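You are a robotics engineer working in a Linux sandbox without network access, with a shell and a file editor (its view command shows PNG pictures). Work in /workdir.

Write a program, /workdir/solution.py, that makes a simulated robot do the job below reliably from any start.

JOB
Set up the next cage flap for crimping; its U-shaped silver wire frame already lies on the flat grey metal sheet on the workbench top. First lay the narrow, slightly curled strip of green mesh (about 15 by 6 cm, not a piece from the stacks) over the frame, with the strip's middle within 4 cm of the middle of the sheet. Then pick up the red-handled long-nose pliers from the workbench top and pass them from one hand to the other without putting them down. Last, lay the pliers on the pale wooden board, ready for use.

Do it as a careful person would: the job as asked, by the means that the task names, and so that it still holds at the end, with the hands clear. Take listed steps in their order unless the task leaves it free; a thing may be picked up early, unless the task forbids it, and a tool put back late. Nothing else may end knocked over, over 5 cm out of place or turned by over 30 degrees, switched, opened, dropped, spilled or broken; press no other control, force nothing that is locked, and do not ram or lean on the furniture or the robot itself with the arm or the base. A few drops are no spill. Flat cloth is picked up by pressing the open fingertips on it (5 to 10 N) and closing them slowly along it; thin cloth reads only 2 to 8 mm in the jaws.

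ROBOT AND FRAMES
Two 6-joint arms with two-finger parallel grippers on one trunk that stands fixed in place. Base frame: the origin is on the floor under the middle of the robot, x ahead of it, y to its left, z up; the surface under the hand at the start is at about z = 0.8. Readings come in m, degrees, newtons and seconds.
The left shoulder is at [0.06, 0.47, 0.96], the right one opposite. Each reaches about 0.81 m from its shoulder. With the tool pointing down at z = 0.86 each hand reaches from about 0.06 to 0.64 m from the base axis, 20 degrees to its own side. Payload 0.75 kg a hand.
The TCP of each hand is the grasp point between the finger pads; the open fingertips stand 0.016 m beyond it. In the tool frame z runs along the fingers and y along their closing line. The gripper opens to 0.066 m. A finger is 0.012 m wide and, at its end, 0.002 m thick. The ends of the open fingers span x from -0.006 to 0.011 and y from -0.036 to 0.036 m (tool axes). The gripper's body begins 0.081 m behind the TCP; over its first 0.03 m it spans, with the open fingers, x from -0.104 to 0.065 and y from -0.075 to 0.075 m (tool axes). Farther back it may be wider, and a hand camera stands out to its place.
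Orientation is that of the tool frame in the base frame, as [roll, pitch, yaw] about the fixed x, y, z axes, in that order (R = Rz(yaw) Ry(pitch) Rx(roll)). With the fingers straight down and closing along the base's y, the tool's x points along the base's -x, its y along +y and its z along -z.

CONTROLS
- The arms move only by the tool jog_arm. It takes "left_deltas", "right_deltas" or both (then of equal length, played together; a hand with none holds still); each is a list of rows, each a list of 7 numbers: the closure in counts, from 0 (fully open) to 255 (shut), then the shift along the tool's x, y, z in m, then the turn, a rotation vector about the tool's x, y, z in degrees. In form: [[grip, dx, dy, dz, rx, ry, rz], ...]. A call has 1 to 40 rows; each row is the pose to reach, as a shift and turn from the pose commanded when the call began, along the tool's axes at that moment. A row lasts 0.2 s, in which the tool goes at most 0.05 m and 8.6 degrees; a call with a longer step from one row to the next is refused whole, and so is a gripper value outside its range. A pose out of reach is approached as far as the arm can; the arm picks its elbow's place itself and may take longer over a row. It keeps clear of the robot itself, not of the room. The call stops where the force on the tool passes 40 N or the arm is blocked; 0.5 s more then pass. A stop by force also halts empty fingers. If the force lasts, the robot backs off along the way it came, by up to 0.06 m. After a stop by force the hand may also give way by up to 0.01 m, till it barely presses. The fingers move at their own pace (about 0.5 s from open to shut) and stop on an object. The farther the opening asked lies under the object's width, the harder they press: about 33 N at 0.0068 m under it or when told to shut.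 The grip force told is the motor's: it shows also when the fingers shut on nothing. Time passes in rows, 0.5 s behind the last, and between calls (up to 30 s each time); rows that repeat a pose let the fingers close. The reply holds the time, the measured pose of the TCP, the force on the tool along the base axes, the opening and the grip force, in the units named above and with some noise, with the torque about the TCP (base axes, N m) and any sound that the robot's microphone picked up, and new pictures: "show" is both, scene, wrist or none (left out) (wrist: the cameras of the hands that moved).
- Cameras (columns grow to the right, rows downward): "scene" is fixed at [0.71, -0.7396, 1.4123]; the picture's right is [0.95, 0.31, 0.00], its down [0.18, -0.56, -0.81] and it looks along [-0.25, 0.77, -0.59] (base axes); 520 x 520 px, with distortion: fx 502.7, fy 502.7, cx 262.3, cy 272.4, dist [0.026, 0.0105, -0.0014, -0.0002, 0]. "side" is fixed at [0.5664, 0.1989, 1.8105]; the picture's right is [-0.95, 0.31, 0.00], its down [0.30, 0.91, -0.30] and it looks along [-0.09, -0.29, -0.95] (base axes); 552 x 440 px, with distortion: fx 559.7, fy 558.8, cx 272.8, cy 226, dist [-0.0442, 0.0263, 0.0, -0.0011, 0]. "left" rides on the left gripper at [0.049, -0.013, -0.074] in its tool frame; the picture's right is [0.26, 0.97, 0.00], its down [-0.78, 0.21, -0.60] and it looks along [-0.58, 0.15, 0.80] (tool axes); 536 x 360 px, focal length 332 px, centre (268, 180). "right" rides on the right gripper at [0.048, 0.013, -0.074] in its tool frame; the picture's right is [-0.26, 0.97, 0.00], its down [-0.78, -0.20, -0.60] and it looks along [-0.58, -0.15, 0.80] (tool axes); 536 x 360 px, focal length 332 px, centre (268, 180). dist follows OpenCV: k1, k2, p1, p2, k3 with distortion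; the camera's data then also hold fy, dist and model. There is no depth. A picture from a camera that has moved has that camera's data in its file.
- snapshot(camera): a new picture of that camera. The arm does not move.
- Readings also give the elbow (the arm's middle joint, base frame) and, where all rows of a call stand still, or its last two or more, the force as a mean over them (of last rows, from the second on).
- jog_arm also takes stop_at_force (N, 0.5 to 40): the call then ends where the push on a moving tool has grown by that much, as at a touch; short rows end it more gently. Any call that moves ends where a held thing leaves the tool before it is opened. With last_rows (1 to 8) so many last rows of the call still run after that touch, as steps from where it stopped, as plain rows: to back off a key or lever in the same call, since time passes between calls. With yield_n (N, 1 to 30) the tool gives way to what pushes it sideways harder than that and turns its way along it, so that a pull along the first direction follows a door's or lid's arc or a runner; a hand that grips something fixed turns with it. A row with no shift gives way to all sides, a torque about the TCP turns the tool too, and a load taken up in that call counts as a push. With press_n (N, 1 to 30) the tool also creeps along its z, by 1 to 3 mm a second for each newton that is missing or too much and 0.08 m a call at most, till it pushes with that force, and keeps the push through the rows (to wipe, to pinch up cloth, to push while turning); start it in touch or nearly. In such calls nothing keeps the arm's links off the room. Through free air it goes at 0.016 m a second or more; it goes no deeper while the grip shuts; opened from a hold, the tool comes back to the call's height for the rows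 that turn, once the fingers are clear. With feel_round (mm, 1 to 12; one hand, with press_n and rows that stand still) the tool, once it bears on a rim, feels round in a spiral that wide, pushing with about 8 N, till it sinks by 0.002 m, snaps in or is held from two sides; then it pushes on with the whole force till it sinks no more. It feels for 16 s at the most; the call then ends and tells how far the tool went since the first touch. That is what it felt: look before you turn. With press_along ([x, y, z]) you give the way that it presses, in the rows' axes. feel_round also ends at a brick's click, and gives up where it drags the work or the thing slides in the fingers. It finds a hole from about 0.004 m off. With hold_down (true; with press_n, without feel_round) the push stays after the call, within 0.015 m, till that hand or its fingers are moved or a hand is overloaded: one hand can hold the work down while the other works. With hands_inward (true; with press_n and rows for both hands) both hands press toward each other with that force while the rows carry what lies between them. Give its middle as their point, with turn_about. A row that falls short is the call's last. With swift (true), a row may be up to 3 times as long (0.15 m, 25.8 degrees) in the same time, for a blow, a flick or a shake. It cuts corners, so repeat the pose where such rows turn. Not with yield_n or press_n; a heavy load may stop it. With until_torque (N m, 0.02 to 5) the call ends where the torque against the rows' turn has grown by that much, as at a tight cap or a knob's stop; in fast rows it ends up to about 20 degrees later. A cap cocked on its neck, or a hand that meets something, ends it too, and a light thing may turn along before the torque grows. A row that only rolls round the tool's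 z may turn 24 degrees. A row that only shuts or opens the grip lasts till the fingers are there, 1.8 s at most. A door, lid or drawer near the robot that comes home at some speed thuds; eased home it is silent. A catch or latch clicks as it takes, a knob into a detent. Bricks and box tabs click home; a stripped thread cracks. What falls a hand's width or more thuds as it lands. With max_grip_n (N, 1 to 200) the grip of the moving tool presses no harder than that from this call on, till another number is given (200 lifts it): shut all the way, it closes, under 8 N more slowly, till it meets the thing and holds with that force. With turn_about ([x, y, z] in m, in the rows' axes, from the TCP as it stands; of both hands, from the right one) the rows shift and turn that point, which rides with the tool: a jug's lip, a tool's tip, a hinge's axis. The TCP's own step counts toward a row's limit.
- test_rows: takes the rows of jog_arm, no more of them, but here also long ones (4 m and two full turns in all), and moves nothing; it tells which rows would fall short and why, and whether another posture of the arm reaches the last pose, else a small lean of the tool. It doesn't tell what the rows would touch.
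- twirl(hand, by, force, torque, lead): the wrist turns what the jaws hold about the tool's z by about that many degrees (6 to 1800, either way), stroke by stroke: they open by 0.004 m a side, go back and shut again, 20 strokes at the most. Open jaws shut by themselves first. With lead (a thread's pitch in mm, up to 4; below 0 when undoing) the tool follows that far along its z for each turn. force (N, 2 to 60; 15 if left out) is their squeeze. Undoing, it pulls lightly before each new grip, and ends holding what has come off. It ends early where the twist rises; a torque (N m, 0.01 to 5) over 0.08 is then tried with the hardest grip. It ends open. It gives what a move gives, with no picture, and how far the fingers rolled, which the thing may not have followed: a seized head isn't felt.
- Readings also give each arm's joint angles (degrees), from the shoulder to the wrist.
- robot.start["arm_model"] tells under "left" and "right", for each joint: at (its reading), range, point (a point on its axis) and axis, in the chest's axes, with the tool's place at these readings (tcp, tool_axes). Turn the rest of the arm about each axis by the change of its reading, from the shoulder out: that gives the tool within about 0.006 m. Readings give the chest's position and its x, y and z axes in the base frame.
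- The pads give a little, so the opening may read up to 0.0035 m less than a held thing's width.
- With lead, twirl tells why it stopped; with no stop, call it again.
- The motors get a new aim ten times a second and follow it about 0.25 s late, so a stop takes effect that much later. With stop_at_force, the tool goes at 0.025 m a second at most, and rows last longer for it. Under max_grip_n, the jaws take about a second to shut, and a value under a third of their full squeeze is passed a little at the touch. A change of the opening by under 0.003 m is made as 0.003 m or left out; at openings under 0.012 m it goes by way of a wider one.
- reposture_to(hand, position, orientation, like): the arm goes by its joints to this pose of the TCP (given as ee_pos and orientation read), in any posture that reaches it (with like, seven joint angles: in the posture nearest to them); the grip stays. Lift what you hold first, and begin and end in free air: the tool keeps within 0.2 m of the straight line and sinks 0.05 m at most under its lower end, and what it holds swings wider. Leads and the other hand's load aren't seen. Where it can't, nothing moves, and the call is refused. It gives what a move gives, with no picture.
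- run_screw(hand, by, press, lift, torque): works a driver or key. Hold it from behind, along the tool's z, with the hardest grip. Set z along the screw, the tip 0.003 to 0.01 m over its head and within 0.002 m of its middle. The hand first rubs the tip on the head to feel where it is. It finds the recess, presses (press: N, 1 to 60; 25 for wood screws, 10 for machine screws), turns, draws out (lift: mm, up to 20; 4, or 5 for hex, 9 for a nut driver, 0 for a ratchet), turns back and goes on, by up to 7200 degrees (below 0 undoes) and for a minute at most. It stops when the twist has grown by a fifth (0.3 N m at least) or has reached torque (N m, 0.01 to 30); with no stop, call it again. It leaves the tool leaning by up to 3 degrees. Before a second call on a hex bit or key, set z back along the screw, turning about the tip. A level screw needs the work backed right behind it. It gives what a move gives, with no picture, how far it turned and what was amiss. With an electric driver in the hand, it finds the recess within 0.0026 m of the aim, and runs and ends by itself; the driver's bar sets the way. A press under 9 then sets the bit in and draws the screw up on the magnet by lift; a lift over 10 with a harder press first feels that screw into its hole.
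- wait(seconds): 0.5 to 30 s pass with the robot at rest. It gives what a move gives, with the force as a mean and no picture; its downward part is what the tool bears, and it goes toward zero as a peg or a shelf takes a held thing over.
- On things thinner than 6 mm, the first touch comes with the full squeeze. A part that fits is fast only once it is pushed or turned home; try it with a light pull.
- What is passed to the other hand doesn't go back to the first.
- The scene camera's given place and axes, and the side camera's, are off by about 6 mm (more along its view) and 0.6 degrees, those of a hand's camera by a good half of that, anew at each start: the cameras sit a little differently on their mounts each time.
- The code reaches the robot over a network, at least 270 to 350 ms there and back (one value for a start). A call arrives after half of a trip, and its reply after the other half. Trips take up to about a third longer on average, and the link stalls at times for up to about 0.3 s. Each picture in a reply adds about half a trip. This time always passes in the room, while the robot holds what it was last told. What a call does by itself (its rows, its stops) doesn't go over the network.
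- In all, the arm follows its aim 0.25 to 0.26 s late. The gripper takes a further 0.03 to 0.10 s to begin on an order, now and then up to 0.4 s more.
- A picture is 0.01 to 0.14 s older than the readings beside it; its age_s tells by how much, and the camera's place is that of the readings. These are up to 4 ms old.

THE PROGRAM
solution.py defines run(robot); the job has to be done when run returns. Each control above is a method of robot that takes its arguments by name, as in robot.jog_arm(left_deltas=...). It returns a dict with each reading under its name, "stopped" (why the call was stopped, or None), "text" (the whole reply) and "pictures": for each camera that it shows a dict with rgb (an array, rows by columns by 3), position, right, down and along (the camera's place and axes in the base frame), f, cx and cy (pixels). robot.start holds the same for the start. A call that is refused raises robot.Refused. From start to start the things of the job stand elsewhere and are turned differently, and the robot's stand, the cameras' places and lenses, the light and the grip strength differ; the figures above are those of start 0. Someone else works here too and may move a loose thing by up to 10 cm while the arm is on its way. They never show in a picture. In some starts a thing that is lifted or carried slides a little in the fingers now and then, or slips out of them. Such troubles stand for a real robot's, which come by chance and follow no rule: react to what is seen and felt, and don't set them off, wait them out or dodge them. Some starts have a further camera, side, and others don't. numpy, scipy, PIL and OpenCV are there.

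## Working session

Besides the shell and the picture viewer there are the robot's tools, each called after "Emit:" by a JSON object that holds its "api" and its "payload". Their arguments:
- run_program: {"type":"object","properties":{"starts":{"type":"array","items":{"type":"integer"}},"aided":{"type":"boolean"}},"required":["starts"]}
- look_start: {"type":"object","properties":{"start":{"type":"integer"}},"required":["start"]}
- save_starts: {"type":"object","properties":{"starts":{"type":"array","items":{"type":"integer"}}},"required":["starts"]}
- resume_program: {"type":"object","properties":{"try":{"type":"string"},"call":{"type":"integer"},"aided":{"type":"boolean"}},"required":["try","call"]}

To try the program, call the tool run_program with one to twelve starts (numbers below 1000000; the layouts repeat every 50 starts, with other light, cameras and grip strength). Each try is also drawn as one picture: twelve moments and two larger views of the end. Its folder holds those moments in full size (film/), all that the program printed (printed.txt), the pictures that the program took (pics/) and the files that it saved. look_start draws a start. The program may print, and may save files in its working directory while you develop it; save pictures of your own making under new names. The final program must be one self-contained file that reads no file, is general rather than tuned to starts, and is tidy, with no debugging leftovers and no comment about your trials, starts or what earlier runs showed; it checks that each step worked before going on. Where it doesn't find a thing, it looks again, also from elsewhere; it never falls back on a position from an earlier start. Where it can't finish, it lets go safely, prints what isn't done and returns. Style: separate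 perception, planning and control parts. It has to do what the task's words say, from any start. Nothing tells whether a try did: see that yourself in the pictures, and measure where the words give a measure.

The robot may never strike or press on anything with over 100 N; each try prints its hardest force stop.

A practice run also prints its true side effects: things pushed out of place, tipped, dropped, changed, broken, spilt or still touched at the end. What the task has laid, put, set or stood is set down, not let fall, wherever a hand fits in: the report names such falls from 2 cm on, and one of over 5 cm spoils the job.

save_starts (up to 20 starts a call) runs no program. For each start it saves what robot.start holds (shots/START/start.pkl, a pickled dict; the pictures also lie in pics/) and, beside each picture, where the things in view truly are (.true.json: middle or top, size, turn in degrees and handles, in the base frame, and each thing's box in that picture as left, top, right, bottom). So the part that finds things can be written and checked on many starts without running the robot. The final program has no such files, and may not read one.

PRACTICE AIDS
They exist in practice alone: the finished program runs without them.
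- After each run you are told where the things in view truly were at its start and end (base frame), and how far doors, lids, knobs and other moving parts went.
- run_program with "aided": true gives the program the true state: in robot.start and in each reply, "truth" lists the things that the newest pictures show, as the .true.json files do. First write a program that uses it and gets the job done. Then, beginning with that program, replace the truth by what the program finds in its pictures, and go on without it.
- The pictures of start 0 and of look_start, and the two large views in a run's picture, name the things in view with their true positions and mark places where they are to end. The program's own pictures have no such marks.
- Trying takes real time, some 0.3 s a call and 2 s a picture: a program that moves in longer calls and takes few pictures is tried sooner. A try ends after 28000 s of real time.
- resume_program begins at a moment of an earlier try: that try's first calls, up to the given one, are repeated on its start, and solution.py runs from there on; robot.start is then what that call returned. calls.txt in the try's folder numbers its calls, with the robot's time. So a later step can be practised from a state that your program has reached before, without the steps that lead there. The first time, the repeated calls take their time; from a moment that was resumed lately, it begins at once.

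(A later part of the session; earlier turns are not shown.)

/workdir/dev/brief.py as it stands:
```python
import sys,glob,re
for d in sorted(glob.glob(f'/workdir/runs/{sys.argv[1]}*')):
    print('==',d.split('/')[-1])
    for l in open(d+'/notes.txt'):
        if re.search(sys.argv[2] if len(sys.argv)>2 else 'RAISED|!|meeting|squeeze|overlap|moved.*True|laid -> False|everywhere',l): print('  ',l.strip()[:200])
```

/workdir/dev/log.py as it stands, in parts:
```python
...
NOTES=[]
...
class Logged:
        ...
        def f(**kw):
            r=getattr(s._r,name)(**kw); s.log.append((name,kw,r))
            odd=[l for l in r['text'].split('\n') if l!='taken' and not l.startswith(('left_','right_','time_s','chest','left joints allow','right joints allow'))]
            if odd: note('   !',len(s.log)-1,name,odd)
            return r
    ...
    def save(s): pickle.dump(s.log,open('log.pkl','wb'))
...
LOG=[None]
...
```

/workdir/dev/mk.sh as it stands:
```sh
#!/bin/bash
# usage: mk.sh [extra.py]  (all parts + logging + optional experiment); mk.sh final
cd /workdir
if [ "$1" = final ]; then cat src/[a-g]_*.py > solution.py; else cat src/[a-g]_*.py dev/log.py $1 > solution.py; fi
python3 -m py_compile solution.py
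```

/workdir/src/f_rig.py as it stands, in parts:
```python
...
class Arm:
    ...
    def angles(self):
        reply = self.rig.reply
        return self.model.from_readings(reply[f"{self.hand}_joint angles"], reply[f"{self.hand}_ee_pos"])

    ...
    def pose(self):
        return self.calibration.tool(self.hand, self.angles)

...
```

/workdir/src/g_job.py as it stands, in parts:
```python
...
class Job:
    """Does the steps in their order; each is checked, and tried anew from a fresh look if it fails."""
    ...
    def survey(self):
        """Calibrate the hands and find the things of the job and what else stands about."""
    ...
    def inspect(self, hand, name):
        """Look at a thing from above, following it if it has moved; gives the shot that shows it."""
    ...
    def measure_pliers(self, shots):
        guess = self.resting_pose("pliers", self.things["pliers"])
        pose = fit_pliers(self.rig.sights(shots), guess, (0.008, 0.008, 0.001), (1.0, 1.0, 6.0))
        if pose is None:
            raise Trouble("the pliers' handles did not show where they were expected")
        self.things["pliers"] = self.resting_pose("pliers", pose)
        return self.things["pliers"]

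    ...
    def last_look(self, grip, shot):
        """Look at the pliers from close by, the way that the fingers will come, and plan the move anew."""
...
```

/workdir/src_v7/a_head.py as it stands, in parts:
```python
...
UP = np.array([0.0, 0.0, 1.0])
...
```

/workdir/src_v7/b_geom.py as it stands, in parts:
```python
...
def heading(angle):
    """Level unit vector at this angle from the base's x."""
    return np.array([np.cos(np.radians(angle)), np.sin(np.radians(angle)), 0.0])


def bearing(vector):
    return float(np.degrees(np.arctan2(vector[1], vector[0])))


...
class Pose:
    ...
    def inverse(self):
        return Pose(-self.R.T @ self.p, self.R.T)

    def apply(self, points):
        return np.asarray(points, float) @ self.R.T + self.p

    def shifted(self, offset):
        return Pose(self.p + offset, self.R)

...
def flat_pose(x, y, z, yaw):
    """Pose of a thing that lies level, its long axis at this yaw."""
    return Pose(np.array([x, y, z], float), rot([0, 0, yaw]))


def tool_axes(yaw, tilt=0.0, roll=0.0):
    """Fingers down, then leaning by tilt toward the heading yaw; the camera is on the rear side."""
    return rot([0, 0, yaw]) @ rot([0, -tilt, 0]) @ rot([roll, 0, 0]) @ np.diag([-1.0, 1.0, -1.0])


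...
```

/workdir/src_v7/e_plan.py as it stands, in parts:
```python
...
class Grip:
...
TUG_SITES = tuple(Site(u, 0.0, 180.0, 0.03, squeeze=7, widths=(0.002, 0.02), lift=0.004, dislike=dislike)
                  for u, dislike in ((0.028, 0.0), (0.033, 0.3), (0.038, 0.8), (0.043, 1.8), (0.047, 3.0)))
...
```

```bash
cd /workdir; for r in 058_start167 058_start186; do echo == $r; awk '/strip_is_laid/{f=1} f' runs/$r/notes.txt | cut -c1-175 | head -42; done; python3 dev/brief.py 058 'last_look|squeeze [57] '
```

```text
== 058_start167
50 strip_is_laid -> True 
51 swing (0.240,-0.330,1.080 y180 t10) -> None err [ 1.8 -0.7 -1.7] dz 2.0 0.9 F [9.2, 7.3, 5.6] e97 p99
52 swing (0.350,0.192,0.997 y139 t0) -> None err [0.4 0.7 3.2] dz -3.2 0.5 F [-10.2, 9.4, -1.9] e80 p80
53 search [1] . -> <(0.431,0.153,0.815 y-1 t0) 0.706> board_cue
54 swing (0.220,0.380,1.080 y180 t10) -> None err [ 0.2 -0.4 -1.8] dz 1.8 0.9 F [8.5, -5.6, 4.8] e102 p103
55 swing (0.598,-0.067,0.898 y-145 t40) -> None err [ 7.5 -0.6  3.7] dz -7.6 1.3 F [-17.3, -13.4, 1.2] e50 p33
56 search [1] . -> <(0.719,-0.004,0.807 y-154 t0) 0.7858> red_cue
56 measure_pliers [1] -> (0.715,-0.007,0.807 y-153 t0) 
56 choose_hand -> <Move 13.8 [r (0.043, 0.0) t57 k0] (0.662,-0.035,0.807 y-153 t0) .> 
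56 measure_pliers [1] -> (0.714,-0.008,0.807 y-153 t0) 
57 swing (0.568,-0.053,0.906 y-153 t40) -> None err [ 9.1 -0.6 10.5] dz -13.9 1.3 F [20.1, 17.0, -3.8] e54 p34
58 measure_pliers [2] -> (0.718,-0.007,0.807 y-152 t0) 
58 last_look [r (0.043, 0.0) t57 k0] . -> Move 15.0 [r (0.047, 0.0) t57 k0] (0.665,-0.035,0.807 y-152 t0) 
60 swing (0.652,-0.042,0.845 y-152 t57) -> None err [3.5 0.  1. ] dz -3.5 0.2 F [-12.8, -14.7, 8.7] e44 p12
61 trace [1] 0.004 -> None err [-0.2  0.6  0.5] dz -0.1 0.1 F [14.9, 14.4, -11.7] e51 p10
62 trace [1] 0.004 -> None err [2.1 1.2 0.7] dz -2.1 0.7 F [-12.4, -14.6, 8.6] e45 p10
63 trace [1] 0.004 -> None err [ 0.4  0.1 -0.4] dz -0.1 0.3 F [-12.7, -16.0, 8.4] e40 p12
64 trace [1] 0.004 -> None err [0.2 0.1 0.3] dz -0.3 0.3 F [-17.2, -18.7, 8.6] e35 p14
65 trace [1] 0.004 -> None err [-0.2  0.4 -0.3] dz 0.3 0.2 F [-20.1, -18.9, 6.6] e30 p16
66 squeeze 7 -> None w7.2 z821.7
   ! 67 jog_arm ['stopped in row 3 (right hand): the held thing left the tool; the commanded pose is now the measured one']
67 trace [12] 0.008 RAISED the right hand was stopped: stopped in row 3 (right hand): the held thing left the tool; the commanded pose is now the measured one
70 trace [2] 0.008 -> None err [ 4.7 -1.1  3.6] dz -5.9 0.4 F [18.7, 17.0, -6.6] e51 p15
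72 trace [2] 0.008 -> None err [ 3.5 -0.6  2.7] dz -4.4 0.5 F [16.3, 14.2, -6.2] e60 p17
73 swing (0.240,-0.330,1.080 y180 t10) -> None err [ 2.  -0.3 -4.7] dz 4.9 1.7 F [9.3, 7.6, 5.8] e97 p99
74 swing (0.588,-0.072,0.898 y-145 t40) -> None err [ 6.7 -3.4  4. ] dz -7.4 1.4 F [-17.8, -12.7, 1.9] e54 p32
75 search [1] . -> <(0.753,0.016,0.807 y-154 t0) 0.7291> red_cue
76 swing (0.552,-0.086,0.937 y-146 t40) -> None err [3.1 0.  8.2] dz -8.2 0.3 F [18.8, 14.0, -1.3] e65 p30
77 search [1] . -> <(0.755,0.017,0.807 y-154 t0) 0.7948> red_cue
77 measure_pliers [1] -> (0.753,0.014,0.807 y-152 t0) 
78 swing (0.332,0.038,0.966 y-121 t20) -> None err [ 0.2  0.  -2. ] dz 1.8 0.6 F [-0.5, -2.5, -8.8] e54 p62
79 search [1] . -> <(0.423,0.150,0.815 y0 t0) 0.7141> board_cue
80 swing (0.240,-0.330,1.080 y180 t10) -> None err [ 2.4 -0.4 -5.4] dz 5.8 1.5 F [9.9, 6.8, 5.4] e96 p99
81 swing (0.573,0.136,0.975 y150 t30) -> None err [7.1 0.1 9.8] dz -12.1 1.5 F [-16.0, 9.0, -0.8] e52 p55
82 search [1] . -> <(0.752,0.015,0.807 y-156 t0) 0.7385> red_cue
82 measure_pliers [1] -> (0.753,0.013,0.807 y-154 t0) 
82 choose_hand -> <Move inf [l END t38 k0.0] None .> 
83 swing (0.220,0.380,1.080 y180 t10) -> None err [ 0.  -0.8 -2.8] dz 2.8 1.0 F [8.8, -4.4, 5.6] e102 p103
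84 swing (0.574,0.134,0.976 y150 t30) -> None err [4.4 0.3 6.3] dz -7.6 1.1 F [-17.5, 10.6, -2.2] e51 p55
85 search [1] . -> <(0.755,0.013,0.807 y-156 t0) 0.7456> red_cue
85 measure_pliers [1] -> (0.754,0.011,0.807 y-154 t0) 
86 swing (0.343,0.190,0.997 y139 t0) -> None err [-1.1 -0.6  2.3] dz -2.3 0.2 F [12.3, -10.6, 0.2] e81 p80
== 058_start186
51 strip_is_laid -> True 
52 swing (0.240,-0.330,1.080 y180 t10) -> None err [ 1.2 -0.4 -2.8] dz 2.9 1.2 F [10.6, 6.9, 5.9] e96 p101
53 swing (0.353,0.192,1.005 y139 t0) -> None err [1.8 0.6 3. ] dz -3.0 0.6 F [-10.1, 9.2, -3.6] e78 p84
54 search [1] . -> <(0.435,0.148,0.815 y0 t0) 0.7486> board_cue
55 swing (0.220,0.380,1.080 y180 t10) -> None err [-0.  -1.  -2.1] dz 2.1 0.6 F [9.4, -5.6, 4.7] e102 p105
56 swing (0.578,-0.074,0.890 y-145 t40) -> None err [10.6 -1.4  5.8] dz -11.3 1.4 F [-16.0, -12.8, 1.4] e59 p30
57 search [1] . -> <(0.710,-0.044,0.807 y-112 t0) 0.5865> red_cue
57 measure_pliers [1] -> (0.716,-0.041,0.807 y-112 t0) 
57 choose_hand -> <Move 13.9 [r (0.038, 0.0) t57 k-20] (0.727,-0.049,0.807 y-132 t0) .> 
57 measure_pliers [1] -> (0.716,-0.041,0.807 y-112 t0) 
58 swing (0.597,-0.104,0.931 y-132 t30) -> None err [ 0.3 -1.9  0.1] dz -0.2 0.1 F [-25.2, -14.2, -3.8] e39 p57
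59 measure_pliers [2] -> (0.719,-0.041,0.807 y-111 t0) 
59 last_look [r (0.038, 0.0) t57 k-20] . -> Move 14.9 [r (0.043, 0.0) t57 k-20] (0.731,-0.048,0.807 y-131 t0) 
61 swing (0.687,-0.104,0.842 y-131 t57) -> None err [ 2.8 -0.1  1.6] dz -3.3 0.3 F [-10.8, -4.4, 6.2] e40 p25
62 trace [1] 0.004 -> None err [10.3  1.   5.7] dz -11.8 1.0 F [23.3, 9.4, -10.4] e46 p24
63 trace [1] 0.004 -> None err [ 0.1  0.4 -0.9] dz 0.4 0.2 F [-20.0, -9.3, 7.5] e42 p23
64 trace [1] 0.004 -> None err [ 0.3 -1.2 -0.7] dz 0.1 0.3 F [-22.0, -8.9, 7.1] e36 p24
65 trace [1] 0.004 -> None err [1.2 0.2 1. ] dz -1.6 0.2 F [-24.2, -8.7, 8.5] e32 p25
66 trace [1] 0.004 -> None err [-0.4  0.7  0.3] dz 0.1 0.3 F [-25.4, -10.3, 8.7] e28 p26
67 squeeze 5 -> None w4.7 z818.8
69 trace [2] 0.008 -> None err [-6.6 -1.2 -2.4] dz 6.8 0.3 F [25.3, 10.4, -7.7] e45 p26
71 swing (0.605,-0.085,0.890 y-147 t40) -> None err [-5.7 -2.4 -3.5] dz 6.4 0.8 F [16.9, 10.5, -6.1] e51 p34
72 search [1] . -> <(0.742,-0.033,0.807 y-130 t0) 0.8076> red_cue
72 measure_pliers [1] -> (0.739,-0.036,0.807 y-129 t0) 
72 choose_hand -> <Move 16.9 [r (0.047, 0.0) t57 k-20] (0.749,-0.048,0.807 y-149 t0) .> 
72 measure_pliers [1] -> (0.738,-0.036,0.807 y-129 t0) 
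73 swing (0.590,-0.070,0.897 y-149 t40) -> None err [ 0.6  0.1 -0.7] dz 0.1 0.4 F [16.8, 12.3, -4.6] e53 p34
74 measure_pliers [2] -> (0.738,-0.036,0.807 y-129 t0) 
74 last_look [r (0.047, 0.0) t57 k-20] . -> Move 16.2 [r (0.047, 0.0) t57 k-10] (0.744,-0.042,0.807 y-139 t0) 
76 swing (0.688,-0.092,0.842 y-139 t57) -> None err [3.7 0.  1.2] dz -3.8 0.4 F [-18.3, -6.7, 8.3] e41 p16
77 trace [1] 0.004 -> None err [-0.2 -0.8  1. ] dz -0.4 0.4 F [20.1, 7.6, -11.6] e48 p14
78 trace [1] 0.004 -> None err [-0.3  0.6 -0.1] dz 0.3 0.4 F [-19.0, -6.6, 8.5] e42 p15
79 trace [1] 0.004 -> None err [0.4 0.5 0.3] dz -0.5 0.4 F [-20.1, -8.4, 8.5] e36 p17
80 trace [1] 0.004 -> None err [ 1.4 -0.2 -0.3] dz -1.1 0.4 F [-25.0, -8.0, 8.1] e32 p18
81 trace [1] 0.004 -> None err [-0.4  0.4 -0.1] dz 0.4 0.4 F [-26.1, -9.3, 7.7] e27 p20
82 squeeze 5 -> None w4.6 z818.1
84 trace [2] 0.008 -> None err [-5.3 -0.6 -0.6] dz 4.8 0.5 F [24.8, 9.8, -8.1] e45 p18
86 swing (0.623,-0.082,0.890 y-147 t40) -> None err [-5.  -2.3 -3.1] dz 5.6 0.8 F [-0.2, -1.2, -8.2] e44 p37
87 search [1] . -> <(0.751,-0.030,0.807 y-138 t0) 0.8508> red_cue
87 measure_pliers [1] -> (0.747,-0.034,0.807 y-137 t0) 
88 swing (0.341,0.037,0.955 y-121 t20) -> None err [-3.3  0.6 -4.8] dz 5.7 1.0 F [11.9, 21.3, 1.1] e53 p63
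89 search [1] . -> <(0.434,0.150,0.815 y1 t0) 0.6702> board_cue
== 058_start111
   58 last_look [l (0.028, 0.0) t54 k10] . -> Move 14.7 [l (0.033, 0.0) t54 k10] (0.705,0.017,0.807 y140 t0)
   66 squeeze 5 -> None w11.0 z818.0
   73 last_look [l (0.033, 0.0) t54 k10] . -> Move 13.7 [l (0.033, 0.0) t54 k10] (0.709,0.021,0.807 y149 t0)
   81 squeeze 5 -> None w10.6 z818.6
   88 last_look [l (0.033, 0.0) t57 k0] . -> Move 12.7 [l (0.033, 0.0) t57 k0] (0.659,0.050,0.807 y147 t0)
   96 squeeze 7 -> None w10.4 z821.0
   104 last_look [l (0.011, 0.0) t44 k0] . -> Move 4.4 [l (0.011, 0.0) t44 k0] (0.577,0.096,0.807 y165 t0)
   120 last_look [l NECK t44 k0.0] . -> Move 1.4 [l NECK t44 k0.0] None
   159 last_look [r END t44 k0.0] . -> Move 7.4 [r END t44 k0.0] None
== 058_start117
   59 last_look [r (0.043, 0.0) t57 k0] . -> Move 13.8 [r (0.043, 0.0) t57 k0] (0.662,-0.036,0.807 y-152 t0)
   67 squeeze 7 -> None w7.3 z821.4
   75 last_look [r (0.011, 0.0) t50 k0] . -> Move 4.7 [r (0.011, 0.0) t50 k0] (0.576,-0.090,0.807 y180 t0)
   91 last_look [r NECK t44 k0.0] . -> Move 1.0 [r NECK t44 k0.0] None
== 058_start122
   59 last_look [r (0.038, 0.0) t57 k0] . -> Move 12.7 [r (0.038, 0.0) t57 k0] (0.672,-0.064,0.807 y-139 t0)
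   67 squeeze 7 -> None w9.5 z821.4
   75 last_look [r (0.011, 0.0) t50 k0] . -> Move 4.8 [r (0.011, 0.0) t50 k0] (0.583,-0.077,0.807 y-135 t0)
   91 last_look [r NECK t44 k0.0] . -> Move 1.3 [r NECK t44 k0.0] None
== 058_start136
   61 last_look [r (0.038, 0.0) t57 k-20] . -> Move 15.1 [r (0.043, 0.0) t57 k-20] (0.732,-0.048,0.807 y-131 t0)
   69 squeeze 5 -> None w8.4 z816.6
   76 last_look [r (0.038, 0.0) t57 k-10] . -> Move 14.0 [r (0.038, 0.0) t57 k-10] (0.739,-0.050,0.807 y-143 t0)
   84 squeeze 5 -> None w9.7 z817.7
   91 last_look [r (0.043, 0.0) t57 k0] . -> Move 13.6 [r (0.043, 0.0) t57 k0] (0.693,-0.083,0.807 y-142 t0)
   99 squeeze 7 -> None w8.4 z821.5
   107 last_look [r (0.011, 0.0) t44 k0] . -> Move 4.4 [r (0.011, 0.0) t44 k0] (0.607,-0.096,0.807 y-165 t0)
   123 last_look [r NECK t44 k0.0] . -> Move 1.1 [r NECK t44 k0.0] None
== 058_start161
   57 last_look [l (0.038, 0.0) t50 k10] . -> Move 14.4 [l (0.038, 0.0) t50 k10] (0.704,0.019,0.807 y140 t0)
   65 squeeze 5 -> None w8.6 z819.9
   72 last_look [l (0.033, 0.0) t54 k10] . -> Move 13.6 [l (0.033, 0.0) t54 k10] (0.711,0.024,0.807 y149 t0)
   80 squeeze 5 -> None w11.3 z817.3
   87 last_look [l (0.033, 0.0) t57 k0] . -> Move 12.7 [l (0.033, 0.0) t57 k0] (0.663,0.055,0.807 y147 t0)
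   95 squeeze 7 -> None w11.2 z822.0
   103 last_look [l (0.011, 0.0) t44 k0] . -> Move 4.3 [l (0.011, 0.0) t44 k0] (0.577,0.096,0.807 y165 t0)
   119 last_look [l NECK t44 k0.0] . -> Move 1.4 [l NECK t44 k0.0] None
== 058_start167
   58 last_look [r (0.043, 0.0) t57 k0] . -> Move 15.0 [r (0.047, 0.0) t57 k0] (0.665,-0.035,0.807 y-152 t0)
   66 squeeze 7 -> None w7.2 z821.7
== 058_start172
   61 last_look [r (0.033, 0.0) t57 k0] . -> Move 12.7 [r (0.038, 0.0) t57 k0] (0.671,-0.065,0.807 y-139 t0)
   69 squeeze 7 -> None w9.5 z820.5
   77 last_look [r (0.011, 0.0) t44 k0] . -> Move 4.7 [r (0.011, 0.0) t44 k0] (0.607,-0.096,0.807 y-165 t0)
   93 last_look [r NECK t44 k0.0] . -> Move 1.4 [r NECK t44 k0.0] None
== 058_start186
   59 last_look [r (0.038, 0.0) t57 k-20] . -> Move 14.9 [r (0.043, 0.0) t57 k-20] (0.731,-0.048,0.807 y-131 t0)
   67 squeeze 5 -> None w4.7 z818.8
   74 last_look [r (0.047, 0.0) t57 k-20] . -> Move 16.2 [r (0.047, 0.0) t57 k-10] (0.744,-0.042,0.807 y-139 t0)
   82 squeeze 5 -> None w4.6 z818.1
```

```bash
cd /workdir; cat dev/tug.sh; for f in 20 21 22 23 24; do echo "=== e$f"; cat dev/e$f.py | cut -c1-200 | head -34; done; grep -l -i "press_n\|drag" dev/e*.py
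```

```text
for r in runs/$1*; do echo == $r; awk '/last_look/{f=1} f' $r/notes.txt | grep -v 'stops so far: [0-9], the hardest at 40 N..$' | grep -B1 -A1 -E 'squeeze (5|7|10|14) |last_look' | grep -v -E '^--|swing|measure|trace .2. 0.008' | head -${2:-19} | cut -c1-125; done
=== e20
def tp(reply):
    t=[t for t in reply['truth'] if t['name']=='long-nose pliers']
    if not t: return None
    t=t[0]; P=flat_pose(*t['centre'],t['yaw']); return flat_pose(*P.apply([0.024,0.0097,0])[:2],0.807,t['yaw'])
def quiet(f,*a,**k):
    try: f(*a,**k); return ''
    except Trouble as e: return 'L' if 'left the tool' in str(e) else 'S'
def run(robot):
    robot=LOG[0]=Logged(robot)
    try: exp(robot)
    except Exception: print(traceback.format_exc()[-200:])
    finally: robot.save(); open('notes.txt','w').write('\n'.join(NOTES)+'\n')
def exp(robot):
    job=Job(robot); job.survey(); hand='right'
    shot=job.inspect(hand,'pliers'); job.measure_pliers([shot])
    job.last_look(Grip(hand,TUG_SITES[0],50),shot)
    seen=job.things['pliers']; T=tp(robot.snapshot(camera=hand)); bias=seen.p-T.p; dyaw=seen.yaw-T.yaw; home=seen
    def now():
        T=tp(robot.snapshot(camera=hand)) or tp(robot.snapshot(camera='scene'))
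        return flat_pose(*T.p+bias,T.yaw+dyaw)
    arm=job.arms[hand]; P=home
    def down(g,dz=0.0):
        tool=(P@g.hold).shifted(dz*UP)
        quiet(arm.open_to,g.site.opening); quiet(arm.open_to,g.site.opening)
        quiet(arm.trace,[arm.pose.shifted(0.02*UP)]); quiet(arm.swing,tool.shifted(0.025*UP))
        arm.trace([tool.shifted(0.02*UP)],0.005); arm.settle(tool.shifted(0.02*UP),0.0015,0.004)
        if dz: arm.sink_to(tool)
        else: arm.lower_onto(tool)
        return tool
    out=open('table.txt','w')
    home=home@flat_pose(0.025,0,0,0)
    g=Grip(hand,TUG_SITES[1],57); tool=down(g); zs=[]
    for d in (0.004,0.008,0.014):
        arm.trace([tool.shifted(-d*UP)],0.003); zs.append((arm.pose.p-tool.p)[2])
=== e21
def tp(reply):
    t=[t for t in reply['truth'] if t['name']=='long-nose pliers']
    if not t: return None
    t=t[0]; P=flat_pose(*t['centre'],t['yaw']); return flat_pose(*P.apply([0.024,0.0097,0])[:2],0.807,t['yaw'])
def quiet(f,*a,**k):
    try: f(*a,**k); return ''
    except Trouble as e: return 'L' if 'left the tool' in str(e) else 'S'
def run(robot):
    robot=LOG[0]=Logged(robot)
    try: exp(robot)
    except Exception: print(traceback.format_exc()[-200:])
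    finally: robot.save(); open('notes.txt','w').write('\n'.join(NOTES)+'\n')
def exp(robot):
    job=Job(robot); job.survey(); hand='right'
    shot=job.inspect(hand,'pliers'); job.measure_pliers([shot])
    job.last_look(Grip(hand,TUG_SITES[0],50),shot)
    seen=job.things['pliers']; T=tp(robot.snapshot(camera=hand)); bias=seen.p-T.p; dyaw=seen.yaw-T.yaw; home=seen
    def now():
        T=tp(robot.snapshot(camera=hand)) or tp(robot.snapshot(camera='scene'))
        return flat_pose(*T.p+bias,T.yaw+dyaw)
    arm=job.arms[hand]; P=home
    def down(g,dz=0.0):
        tool=(P@g.hold).shifted(dz*UP)
        quiet(arm.open_to,g.site.opening); quiet(arm.open_to,g.site.opening)
        quiet(arm.trace,[arm.pose.shifted(0.02*UP)]); quiet(arm.swing,tool.shifted(0.025*UP))
        arm.trace([tool.shifted(0.02*UP)],0.005); arm.settle(tool.shifted(0.02*UP),0.0015,0.004)
        if dz: arm.sink_to(tool)
        else: arm.lower_onto(tool)
        return tool
    out=open('table.txt','w')
    home=home@flat_pose(0.025,0,0,0)
    for u,op,press,tilt in TRIALS:
        rel=home.inverse()@P
        if rel.p[0]<-0.06: break
=== e22
def run(robot):
    robot=LOG[0]=Logged(robot)
    try: exp(robot)
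    except Exception: print(traceback.format_exc()[-300:])
    finally: robot.save(); open('notes.txt','w').write('\n'.join(NOTES)+'\n')
def exp(robot):
    job=Job(robot); out=open('table.txt','w'); hand='right'
    job.rest('left'); arm=job.arms[hand]; M=arm.model
    print('links',M.upper,M.fore,M.hand,'low',M.low,'high',M.high,file=out)
    def go(q,tag,n=4):
        a=arm.aim.copy(); s=''
        try: arm.send([a+(q-a)*k/n for k in range(1,n+1)])
        except Trouble as e: s='STOP '+str(e)[27:90]; arm.get_in_step()
        F=np.array(job.rig.reply[hand+'_ft_force']); r=heading(arm.angles[0])
        print(tag,'aim',q[[1,2,4]],'got',arm.angles[[1,2,4]],'z%.3f'%arm.pose.p[2],'Fr %.0f Ft %.0f Fz %.0f'%(F@r,F@np.cross(UP,r),F[2]),s,file=out,flush=True)
        return not s
    def q(sh,el,pi=20): return np.array([35,sh,el,0,pi,0.0])
    arm.swing(M.pose(q(-32,45)))
    for el in (35,30,26,22,18,15,12,9,6):
        if not go(q(-10-el/2+(45-el)*0.05,el),'down+open'): break
    go(q(-22,arm.angles[2]),'up only'); go(q(-20,40),'down+close',8)
    for k,el in enumerate((30,22,16,12,9,6)):
        if not go(q(-23-k*0.5,el),'up+open'): break
    go(q(-25.5,8),'close'); 
    for sh in (-22,-18,-14,-10): go(q(sh,8),'down')
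    for sh in (-12,-14,-16): go(q(sh,8),'up')
    go(q(-14,8),'down');go(q(-12,12),'down+close')
    for el in (15,18,22,26,30): go(q(-10-el/2,el),'up+close')
    go(q(-30,45),'end')
=== e23
def run(robot):
    robot=LOG[0]=Logged(robot)
    try: exp(robot)
    except Exception: print(traceback.format_exc()[-300:])
    finally: robot.save(); open('notes.txt','w').write('\n'.join(NOTES)+'\n')
def exp(robot):
    job=Job(robot); out=open('table.txt','w'); hand='right'
    job.rest('left'); arm=job.arms[hand]; M=arm.model; rng=np.random.default_rng(0)
    res={}
    for rep in range(10):
      for style in 'abcd':
        b=rng.uniform(24,30); ax=heading(b); r=0.752+rng.uniform(-0.003,0.003)
        tool=Pose(M.shoulder*[1,1,0]+r*ax+[0,0,0.835],tool_axes(b+rng.uniform(-10,10),57))
        try:
            arm.open_to(0.026); arm.swing(tool.shifted(0.035*UP-0.04*ax))
            zs=[]
            if style=='a':
                arm.trace([tool.shifted(0.02*UP)],0.005); arm.settle(tool.shifted(0.02*UP),0.002,0.005); arm.sink_to(tool)
            else:
                for back,up in ((0.022,0.008),(0.013,0.002),(0.006,0.0),(0,0)):
                    arm.trace([tool.shifted(up*UP-back*ax)],0.004); arm.note_lag(); zs.append((arm.pose.p-tool.p)[2]-up)
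            e0=arm.pose.p-tool.p
            if style=='c': arm.aim=arm.aim  # replaced below
            if style in 'cd':
                old=arm.aim.copy(); new=arm.angles+arm.lag.mean(axis=0)
                if style=='d':
                    new=old+np.array([0,-0.15,0.3,0,0,0])
                arm.closure=255; arm.send([new]*5,max_grip_n=14)
            else: arm.squeeze(14)
            e1=arm.pose.p-tool.p
            print(style,np.array(zs)*1e3,'e%.0f'%arm.angles[2],'before',np.array([e0@ax,e0@np.cross(UP,ax),e0[2]])*1e3,'after',np.array([e1@ax,e1@np.cross(UP,ax),e1[2]])*1e3,file=out,flush=True)
            res.setdefault(style,[]).append([e0[2],e1[2],e1[2]-e0[2]])
            arm.trace([tool.shifted(0.02*UP-0.03*ax)],0.008)
        except Trouble as e: print(style,str(e)[:80],file=out)
=== e24
def tp(reply):
    t=[t for t in reply['truth'] if t['name']=='long-nose pliers']
    if not t: return None
    t=t[0]; P=flat_pose(*t['centre'],t['yaw']); return flat_pose(*P.apply([0.024,0.0097,0])[:2],0.807,t['yaw'])
def quiet(f,*a,**k):
    try: f(*a,**k); return ''
    except Trouble as e: return 'L' if 'left the tool' in str(e) else 'S'
def run(robot):
    robot=LOG[0]=Logged(robot)
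    try: exp(robot)
    except Exception: print(traceback.format_exc()[-200:])
    finally: robot.save(); open('notes.txt','w').write('\n'.join(NOTES)+'\n')
def exp(robot):
    job=Job(robot); job.survey(); hand='right' if job.things['pliers'].yaw<0 else 'left'
    shot=job.inspect(hand,'pliers'); job.measure_pliers([shot])
    job.last_look(Grip(hand,TUG_SITES[0],50),shot)
    seen=job.things['pliers']; T=tp(robot.snapshot(camera=hand)); bias=seen.p-T.p; dyaw=seen.yaw-T.yaw; home=seen
    def now():
        T=tp(robot.snapshot(camera=hand)) or tp(robot.snapshot(camera='scene'))
        return flat_pose(*T.p+bias,T.yaw+dyaw)
    arm=job.arms[hand]; P=home
    out=open('table.txt','w'); rng=np.random.default_rng(int(abs(seen.p[1])*1e6))
    sh=arm.model.shoulder; b=bearing(seen.p-sh)
    def place(r,yaw): 
        h=sh*[1,1,0]+r*heading(b); return flat_pose(h[0],h[1],0.807,yaw)@flat_pose(-0.011,0,0,0)
    def restore(P,goal):
        g=Grip(hand,STEER_SITES[0],55,float(np.clip(wrap(b+180-P.yaw),-25,25))); quiet(arm.open_to,0.036); quiet(arm.open_to,0.036)
        s=quiet(arm.glide_to,(P@g.hold).shifted(0.002*UP),heading(P.yaw+180)); quiet(arm.squeeze,14)
        if arm.width>0.01:
            g=replace(g,skew=0.0)
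            quiet(arm.trace,[(goal@g.hold).shifted(0.006*UP)],0.006)
        quiet(arm.open_to,0.036); quiet(arm.open_to,0.036); quiet(job.back_off,arm); return now()
    def bench(P):
        g=Grip(hand,TUG_SITES[1],57); tool=P@g.hold; quiet(arm.open_to,0.03); arm.glide_to(tool.shifted(0.004*UP),heading(P.yaw+180)); zs=[]
```

```bash
cd /workdir; cat > dev/e32.py <<'E'
def tp(reply):
    t=[t for t in reply['truth'] if t['name']=='long-nose pliers']
    if not t: return None
    t=t[0]; P=flat_pose(*t['centre'],t['yaw']); return flat_pose(*P.apply([0.024,0.0097,0])[:2],0.807,t['yaw'])
def quiet(f,*a,**k):
    try: f(*a,**k); return ''
    except Trouble as e: return 'L' if 'left the tool' in str(e) else 'S'
def run(robot):
    robot=LOG[0]=Logged(robot)
    try: exp(robot)
    except Exception: print(traceback.format_exc()[-400:])
    finally: robot.save(); open('notes.txt','w').write('\n'.join(NOTES)+'\n')
TRIALS=[(0.035,0.0,0.006),(0.035,0.004,0.006),(0.025,0.0,0.006),(0.025,0.006,0.006),(0.005,0.0,0.006),(0.005,0.008,0.006),(0.035,0.0,0.012),(0.035,0.004,0.012)]
def exp(robot):
    job=Job(robot); job.survey(); hand='right' if job.things['pliers'].yaw<0 else 'left'
    shot=job.inspect(hand,'pliers'); job.measure_pliers([shot])
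    job.last_look(Grip(hand,TUG_SITES[0],50),shot)
    seen=job.things['pliers']; T=tp(robot.snapshot(camera=hand)); bias=seen.p-T.p; dyaw=seen.yaw-T.yaw
    def now():
        T=tp(robot.snapshot(camera=hand)) or tp(robot.snapshot(camera='scene'))
        return flat_pose(*T.p+bias,T.yaw+dyaw)
    arm=job.arms[hand]; P=seen; out=open('table.txt','w')
    for u,op,press in TRIALS:
        b=bearing(P.apply([u,0,0])-arm.model.shoulder); ax=heading(b)
        R=tool_axes(P.yaw+180,57); tip=P.apply([u,0,0.004])
        tool=Pose(tip-R@[0.008,0,0.016],R)
        s=quiet(arm.open_to,op)+quiet(arm.open_to,op)
        s+=quiet(arm.glide_to,tool.shifted(0.007*UP),ax)
        z0=(arm.pose.p-tool.p)[2]
        s+=quiet(arm.trace,[tool.shifted(-press*UP)],0.003); e=P.R.T@(arm.pose.p-tool.p); F=arm.rig.reply[hand+'_ft_force']; w=arm.width; el=arm.angles[2]
        P1=now()
        s+=quiet(arm.trace,[tool.shifted(-press*UP-0.03*ax)],0.005); e2=P.R.T@(arm.pose.p-tool.p); F2=arm.rig.reply[hand+'_ft_force']
        s+=quiet(job.back_off,arm); P2=now()
        d1,d2=P.inverse()@P1,P.inverse()@P2
        print(u,op,press,s,'e%.0f z0 %.1f'%(el,z0*1e3),'down',e*1e3,F,'w%.1f'%(w*1e3),'moved',d1.p[:2]*1e3,'%.0f'%d1.yaw,'| drag',e2*1e3,F2,'moved',d2.p[:2]*1e3,'%.0f'%d2.yaw,file=out,flush=True)
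        P=P2
E
dev/mk.sh dev/e32.py
```

```text
(no output)
```

Emit:
{"api": "run_program", "payload": {"starts": [22], "aided": true}}

```text
start 22: the program ran to its end; ended at 264 s after 140 calls; force stops 4, the hardest at 40 N; side effects: none; picture: runs/059_start22/film.png
truly, at the start (base frame, m): curled fifteen by six centimetre mesh panel middle [0.427, -0.029, 0.807], turned 106.0 degrees; zinc sheet middle [0.46, -0.23, 0.801], turned -90.0 degrees; long-nose pliers middle [0.729, -0.002, 0.807], turned -139.0 degrees; cage base board middle [0.353, 0.202, 0.807], turned -68.0 degrees; wire frame middle [0.501, -0.209, 0.803], turned -90.0 degrees; bottle cap middle [0.639, -0.431, 0.995], turned -70.0 degrees
truly, at the end (base frame, m): curled fifteen by six centimetre mesh panel middle [0.427, -0.029, 0.807], turned 106.0 degrees; zinc sheet middle [0.46, -0.23, 0.801], turned -90.0 degrees; long-nose pliers middle [0.729, -0.003, 0.807], turned -140.0 degrees; cage base board middle [0.353, 0.202, 0.807], turned -68.0 degrees; long-nose pliers handle middle [0.76, -0.007, 0.807], turned to 0.0 degrees (shut 0.0, open 30.0); wire frame middle [0.501, -0.209, 0.803], turned -90.0 degrees; row of wire tips middle [0.791, 0.09, 0.837], turned to -0.0 degrees (shut 0.0, open 120.0); row of wire tips middle [0.793, 0.09, 0.828], turned to -0.0 degrees (shut 0.0, open 120.0); row of wire tips middle [0.792, 0.091, 0.826], turned to -0.0 degrees (shut 0.0, open 120.0); row of wire tips middle [0.791, 0.091, 0.82], turned to -0.0 degrees (shut 0.0, open 120.0); spike stand middle [0.776, 0.133, 0.867], turned -90.0 degrees; mesh square middle [0.791, 0.133, 0.848], turned -90.0 degrees; mesh square middle [0.792, 0.133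, 0.846], turned -90.0 degrees; mesh square middle [0.792, 0.133, 0.844], turned -90.0 degrees; mesh square middle [0.792, 0.133, 0.842], turned -90.0 degrees; mesh square middle [0.792, 0.133, 0.838], turned -91.0 degrees
truly, parts that move: long-nose pliers handle turns from 0 (shut) to 30 (open) degrees: 0 at the start, 0 to 0 on the way, 0 at the end; row of wire tips turns from 0 (shut) to 120 (open) degrees: -0 at the start, -0 to -0 on the way, -0 at the end; row of wire tips turns from 0 (shut) to 120 (open) degrees: -0 at the start, -0 to -0 on the way, -0 at the end; row of wire tips turns from 0 (shut) to 120 (open) degrees: -0 at the start, -0 to -0 on the way, -0 at the end; row of wire tips turns from 0 (shut) to 120 (open) degrees: -0 at the start, -0 to -0 on the way, -0 at the end; row of wire tips turns from 0 (shut) to 120 (open) degrees: -0 at the start, -0 to -0 on the way, -0 at the end; row of wire tips turns from 0 (shut) to 120 (open) degrees: -0 at the start, -0 to -0 on the way, -0 at the end; row of wire tips turns from 0 (shut) to 120 (open) degrees: -0 at the start, -0 to -0 on the way, -0 at the end
```

```bash
cd /workdir; cat runs/059*/table.txt
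```

```text
0.035 0.0 0.006  e29 z0 7.2 down [ 0.2  0.1 -4.5] [-23.4, -11.0, 8.8] w0.0 moved [0.7 0.7] 0 | drag [28.2 -4.  -2.9] [19.3, 6.6, -15.0] moved [0.8 0.3] -1
0.035 0.004 0.006  e30 z0 6.6 down [-1.2 -0.7 -4.2] [-23.8, -11.3, 7.6] w4.0 moved [0. 0.] 0 | drag [28.3 -2.6 -2.8] [19.0, 6.2, -14.1] moved [-0.6 -0.8] 0
0.025 0.0 0.006  e21 z0 6.5 down [-2.8  0.3  7.9] [-12.5, -6.7, 5.1] w0.0 moved [0. 0.] 0 | drag [28.2 -3.1 -3.3] [21.5, 9.1, -13.5] moved [0.6 0.8] 0
0.025 0.006 0.006  e21 z0 6.2 down [-3.6 -1.   9.2] [-12.8, -6.0, 4.3] w6.0 moved [0. 0.] 0 | drag [26.1 -3.5 -0.2] [22.6, 10.1, -13.4] moved [0. 0.] 0
0.005 0.0 0.006 SS e7 z0 112.5 down [-0.1 -0.6 87.3] [23.0, 13.2, -6.4] w0.0 moved [0. 0.] 0 | drag [ 8.3 -0.7 58.7] [-9.1, -4.4, -1.6] moved [0. 0.] 0
0.005 0.008 0.006 SS e7 z0 103.2 down [ 2.   1.1 83.9] [21.5, 11.5, -5.6] w8.0 moved [0. 0.] 0 | drag [11.2  0.3 55. ] [-21.4, -12.2, -0.6] moved [0. 0.] 0
0.035 0.0 0.012  e29 z0 7.2 down [-2.1  0.  -4.4] [-20.9, -7.9, 10.8] w0.0 moved [0. 0.] 0 | drag [28.5 -2.7 -9.5] [18.2, 6.4, -15.1] moved [0. 0.] 0
0.035 0.004 0.012  e30 z0 7.4 down [-1.8  1.3 -4.3] [-22.0, -9.8, 11.5] w4.0 moved [0. 0.] 0 | drag [ 27.7  -2.3 -10.2] [16.7, 5.8, -14.9] moved [0. 0.] 0
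```

```bash
cd /workdir; python3 - <<'E'
s=open('dev/e32.py').read()
s=s.replace(s[s.index('TRIALS='):s.index('def exp')],'TRIALS=[(0.03,0.0,0.015),(0.03,0.0,0.03),(0.03,0.005,0.03),(0.0,0.0,0.015),(0.0,0.0,0.03),(0.0,0.009,0.03),(0.035,0.0,0.04)]\n')
s=s.replace("0.03*ax","0.02*ax").replace("P.yaw+180,57","P.yaw+180,54").replace("0.007*UP","0.01*UP")
open('dev/e32.py','w').write(s)
E
dev/mk.sh dev/e32.py
```

```text
(no output)
```

Emit:
{"api": "run_program", "payload": {"starts": [23], "aided": true}}

```text
start 23: the program ran to its end; ended at 239 s after 123 calls; force stops 0; side effects: none; picture: runs/060_start23/film.png
truly, at the start (base frame, m): curled fifteen by six centimetre mesh panel middle [0.26, -0.053, 0.807], turned 93.0 degrees; zinc sheet middle [0.41, -0.23, 0.801], turned -90.0 degrees; long-nose pliers middle [0.674, -0.052, 0.807], turned -172.0 degrees; cage base board middle [0.318, 0.159, 0.807], turned 86.0 degrees; wire frame middle [0.451, -0.209, 0.803], turned -90.0 degrees; bottle cap middle [0.589, -0.431, 0.995], turned -70.0 degrees; water bottle middle [0.589, -0.431, 0.899], turned -70.0 degrees
truly, at the end (base frame, m): curled fifteen by six centimetre mesh panel middle [0.26, -0.053, 0.807], turned 93.0 degrees; zinc sheet middle [0.41, -0.23, 0.801], turned -90.0 degrees; long-nose pliers middle [0.688, -0.052, 0.807], turned 172.0 degrees; cage base board middle [0.318, 0.159, 0.807], turned 86.0 degrees; long-nose pliers handle middle [0.705, -0.078, 0.807], turned to 0.5 degrees (shut 0.0, open 30.0); wire frame middle [0.451, -0.209, 0.803], turned -90.0 degrees; row of wire tips middle [0.742, 0.09, 0.847], turned to -0.0 degrees (shut 0.0, open 120.0); row of wire tips middle [0.742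, 0.09, 0.845], turned to -0.0 degrees (shut 0.0, open 120.0); row of wire tips middle [0.741, 0.091, 0.843], turned to -0.0 degrees (shut 0.0, open 120.0); row of wire tips middle [0.741, 0.091, 0.841], turned to -0.0 degrees (shut 0.0, open 120.0); row of wire tips middle [0.741, 0.09, 0.837], turned to -0.0 degrees (shut 0.0, open 120.0); row of wire tips middle [0.742, 0.09, 0.836], turned to -0.0 degrees (shut 0.0, open 120.0); row of wire tips middle [0.74, 0.091, 0.834], turned to -0.0 degrees (shut 0.0, open 120.0); row of wire tips middle [0.742, 0.091, 0.839], turned to -0.0 degrees (shut 0.0, open 120.0); row of wire ends middle [0.742, 0.094, 0.847], turned to -0.0 degrees (shut 0.0, open 100.0); row of wire tips middle [0.742, 0.09, 0.83], turned to -0.0 degrees (shut 0.0, open 120.0)
truly, parts that move: row of wire tips turns from 0 (shut) to 120 (open) degrees: -0 at the start, -0 to -0 on the way, -0 at the end; row of wire tips turns from 0 (shut) to 120 (open) degrees: -0 at the start, -0 to -0 on the way, -0 at the end; long-nose pliers handle turns from 0 (shut) to 30 (open) degrees: 0 at the start, 0 to 0.5 on the way, 0.5 at the end; row of wire tips turns from 0 (shut) to 120 (open) degrees: -0 at the start, -0 to -0 on the way, -0 at the end; row of wire tips turns from 0 (shut) to 120 (open) degrees: -0 at the start, -0 to -0 on the way, -0 at the end; row of wire tips turns from 0 (shut) to 120 (open) degrees: -0 at the start, -0 to -0 on the way, -0 at the end; row of wire tips turns from 0 (shut) to 120 (open) degrees: -0 at the start, -0 to -0 on the way, -0 at the end; row of wire tips turns from 0 (shut) to 120 (open) degrees: -0 at the start, -0 to -0 on the way, -0 at the end
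```

```bash
cd /workdir; cat runs/060*/table.txt
```

```text
0.03 0.0 0.015  e50 z0 9.6 down [-2.9 -1.1 -4.8] [-13.0, -11.0, 9.4] w0.0 moved [ 0.2 -0.4] -1 | drag [ 16.3   8.1 -10.9] [14.8, 13.2, -9.0] moved [0.8 0.3] 1
0.03 0.0 0.03  e50 z0 8.9 down [-7.7 -2.  -5.3] [-11.3, -10.2, 17.4] w0.0 moved [-4.6  0. ] -2 | drag [ 11.5   5.4 -11.1] [14.9, 13.0, -3.3] moved [-5.4 -2.1] -5
0.03 0.005 0.03  e43 z0 10.6 down [-4.7 -7.8 -5.1] [-10.7, -7.5, 14.9] w4.0 moved [-2.5 -2.4] -4 | drag [ 11.6   6.2 -10.7] [15.8, 16.3, 0.0] moved [-3.4 -2.8] -5
0.0 0.0 0.015  e18 z0 13.2 down [-5.2 -3.1 17.5] [-16.4, -15.7, 4.1] w0.0 moved [0. 0.] -0 | drag [12.5  8.9 -2.1] [19.3, 18.8, -5.3] moved [ 0.2 -0.4] -1
0.0 0.0 0.03  e13 z0 21.5 down [-10.2  -8.4  41.5] [-4.8, -5.1, -0.4] w0.0 moved [0. 0.] 0 | drag [10.2  6.  -2. ] [19.3, 17.5, -0.2] moved [0.8 0.4] 1
0.0 0.009 0.03  e16 z0 9.2 down [-9.5 -7.3 25.4] [2.5, 2.3, 1.5] w9.9 moved [0. 0.] -0 | drag [ 9.1  5.7 -2.7] [14.5, 12.4, -1.0] moved [0. 0.] -0
0.035 0.0 0.04  e35 z0 9.9 down [-8.1 -5.9 -5.9] [-15.4, -13.6, 19.4] w0.0 moved [-4. -1.] -7 | drag [  9.    5.1 -10.7] [18.8, 17.0, -1.4] moved [-5. -1.] -7
```

```bash
cd /workdir; sed -n 33,80p dev/e24.py | cut -c1-260; ls runs/04[0-6]*/table.txt; cat runs/044*/table.txt | head -40 | cut -c1-170
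```

```text
    def bench(P):
        g=Grip(hand,TUG_SITES[1],57); tool=P@g.hold; quiet(arm.open_to,0.03); arm.glide_to(tool.shifted(0.004*UP),heading(P.yaw+180)); zs=[]
        for d in (-0.002,0.0,0.002,0.004,0.008):
            arm.trace([tool.shifted(-d*UP)],0.003); zs.append((arm.pose.p-tool.p)[2])
        quiet(job.back_off,arm); return np.array(zs)*1e3
    home=place(0.735,b+180); P=restore(P,home); z=bench(P); z0=z[3]*1e-3; print('bench',z,'e%.0f'%arm.angles[2],file=out)
    for k in range(24):
        u,force,dz,skew=rng.choice([0.03,0.04]),[5,14][k%2],rng.uniform(0.001,0.0075),rng.choice([0,20])*rng.choice([-1,1])
        r=np.linalg.norm((P.apply([0.011,0,0])-sh)[:2])
        if r>0.772: print('lost',r,file=out); break
        if r>0.748 or r<0.70 or abs(wrap(P.yaw-b-180))>20 or abs(bearing(P.p-sh)-b)>3: P=restore(P,home)
        g=Grip(hand,replace(TUG_SITES[0],u=u),57,skew); tool=(P@g.hold).shifted((dz+z0)*UP)
        quiet(arm.open_to,0.03); quiet(arm.open_to,0.03)
        s0=quiet(arm.glide_to,tool,heading(P.yaw+180+skew/2)); robot.snapshot(camera=hand); i=len(robot.log)-1; z1=arm.pose.p[2]-tool.p[2]+dz
        s1=quiet(arm.squeeze,force); w=arm.width; z2=arm.pose.p[2]-tool.p[2]+dz; Q=now(); d=(P.inverse()@Q)
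        o=f'F{force:02d} h{z2*1e3:.1f} (was {z1*1e3:.1f}) u{u*1e3:.0f} k{abs(skew):02d} #{i} {s0}{s1} w{w*1e3:.1f} d {d.p[0]*1e3:.0f},{d.p[1]*1e3:.0f},{d.yaw:.0f}'
        if w>0.002 and d.p[0]>-0.015:
            a=arm.pose; s2=quiet(arm.trace,[a.shifted(-0.025*heading(b)+0.002*UP)],0.005); R=now(); d=Q.inverse()@R
            o+=f' | {s2} w{arm.width*1e3:.1f} dz{(arm.pose.p-a.p)[2]*1e3:.0f} pull {d.p[0]*1e3:.0f}'; Q=R
        quiet(arm.open_to,0.03); quiet(arm.open_to,0.03); quiet(job.back_off,arm)
        P=now(); print(o,file=out,flush=True)
runs/041_start23/table.txt
runs/042_start36/table.txt
runs/044_start36/table.txt
runs/046_start23/table.txt
runs/046_start28/table.txt
runs/046_start30/table.txt
a [] e30 before [-2.7  0.7 -7.9] after [-3.3  1.2 -9. ]
b [-1.4  0.6 -0.9  1.5] e27 before [ 0.3 -0.4  1.5] after [ 0.9 -0.8  0.9]
c [-0.  -0.6 -0.9  0.2] e29 before [ 0.2 -0.3  0.2] after [ 0.9 -0.5  0.9]
d [-1.2 -0.7  0.5 -1.4] e26 before [ 0.4  2.3 -1.4] after [ 0.2 -0.1 -1.3]
a [] e32 before [-1.   0.4 -2.6] after [-1.5  1.2 -4.2]
b [ 3.8 -0.5 -0.3  0.9] e29 before [-0.5 -0.5  0.9] after [-0.1 -1.9  0.1]
c [-2.1 -0.   0.2  0.1] e28 before [-0.5 -0.8  0.1] after [ 0.9 -1.2  0.8]
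d [-5.5 -0.1 -0.1 -0.5] e29 before [-0.4  0.7 -0.5] after [ 0.4 -0.2 -0.2]
a [] e28 before [-0.1 -1.6  0.3] after [-0.  -0.6  1.3]
b [-0.2  0.1  0.5 -0.6] e29 before [-0.9  0.1 -0.6] after [-0.4  0.3 -0.4]
c [-5.2 -0.5  0.4 -1.1] e29 before [ 0.5 -0.5 -1.1] after [ 1.4  0.1 -0.6]
d [ 1.2 -0.1 -0.2 -1.7] e29 before [ 0.6 -0.2 -1.7] after [ 0.8  0.1 -1.8]
a [] e27 before [-0.5  0.2  0.7] after [-0.8  1.3 -1. ]
b [-3.2 -0.2  0.  -0.5] e29 before [-0.4 -0.1 -0.5] after [ 0.7 -0.7 -0. ]
c [-4.3 -0.5 -0.4  0.1] e31 before [-0.2  0.6  0.1] after [ 0.   1.7 -0.8]
d [-6.  -0.4  0.3  0.9] e31 before [ 0.4 -0.2  0.9] after [ 1.2 -0.4  0.5]
a [] e28 before [-0.7  1.4 -2.4] after [-3.   1.1 -6.6]
b [ 4.7 -0.4  0.6 -0.2] e26 before [-0.2 -1.  -0.2] after [ 0.6  0.1 -0.3]
c [-1.3  1.2 -1.2 -0.2] e31 before [ 0.2 -1.4 -0.2] after [ 1.  -1.5  0.6]
d [-0.3 -1.4  0.3 -0.6] e29 before [ 0.1 -0.3 -0.6] after [ 0.2 -1.6 -0.9]
a [] e31 before [-1.6 -0.2 -0.7] after [-1.8 -0.9 -2.8]
b [ 0.8 -1.4  0.5  0.1] e30 before [-0.   0.2  0.1] after [ 0.4 -0.6 -1.2]
c [-0.4  0.1  0.1 -1. ] e27 before [-0.   0.4 -1. ] after [ 0.5 -1.1  0.2]
d [ 1.6 -0.3 -0.1  0.1] e28 before [-1.   0.2  0.1] after [-0.4 -1.  -0.9]
a [] e28 before [-0.   0.6 -0.7] after [ 0.7  1.1 -0.5]
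b [ 1.6 -0.8 -0.7  0.6] e27 before [-0.2 -0.3  0.6] after [-0.2  0.6  1.2]
c [-1.4  0.8 -0.2 -1.6] e29 before [ 0.1 -1.2 -1.6] after [ 0.  -2.3 -1.5]
d [-2.  -0.   0.2 -0. ] e29 before [ 0.9  0.1 -0. ] after [ 0.3 -1.  -1.4]
a [] e29 before [ 0.  -1.4  0.2] after [ 1.  -2.6  0.5]
b [ 1.1 -1.  -0.4  0.5] e31 before [ 0.7 -0.4  0.5] after [1.4 0.5 0.9]
c [ 0.5 -0.3 -0.1 -0.4] e25 before [-0.3 -0.4 -0.4] after [-0.   0.  -0.1]
d [-0.4  0.2 -0.7  0.3] e26 before [-0.  -0.6  0.3] after [-0.4  0.  -0.8]
a [] e27 before [ 0.1  1.2 -0.7] after [-1.3  0.  -4.9]
b [ 1.7  0.6 -0.  -0.2] e29 before [ 0.2  0.5 -0.2] after [ 0.7 -0.4 -0.9]
c [-0.6  0.5 -1.   0.2] e27 before [0.3 0.2 0.2] after [0.7 0.9 0.2]
d [ 1.3 -1.  -0.4  1. ] e28 before [ 0.3 -1.6  1. ] after [ 0.6 -0.6 -0.3]
a [] e30 before [-1.4 -0.3 -2. ] after [-2.   0.9 -2.9]
b [ 0.5 -0.5 -0.  -0.8] e27 before [-0.4 -0.7 -0.8] after [ 0.7 -1.9 -0. ]
c [-0.4 -0.3 -0.4 -0.2] e28 before [-0.6  0.7 -0.2] after [0.  0.7 0.1]
d [-2.9 -0.3 -0.1 -1.2] e27 before [-0.4  0.8 -1.2] after [-0.2 -1.  -1.3]
```

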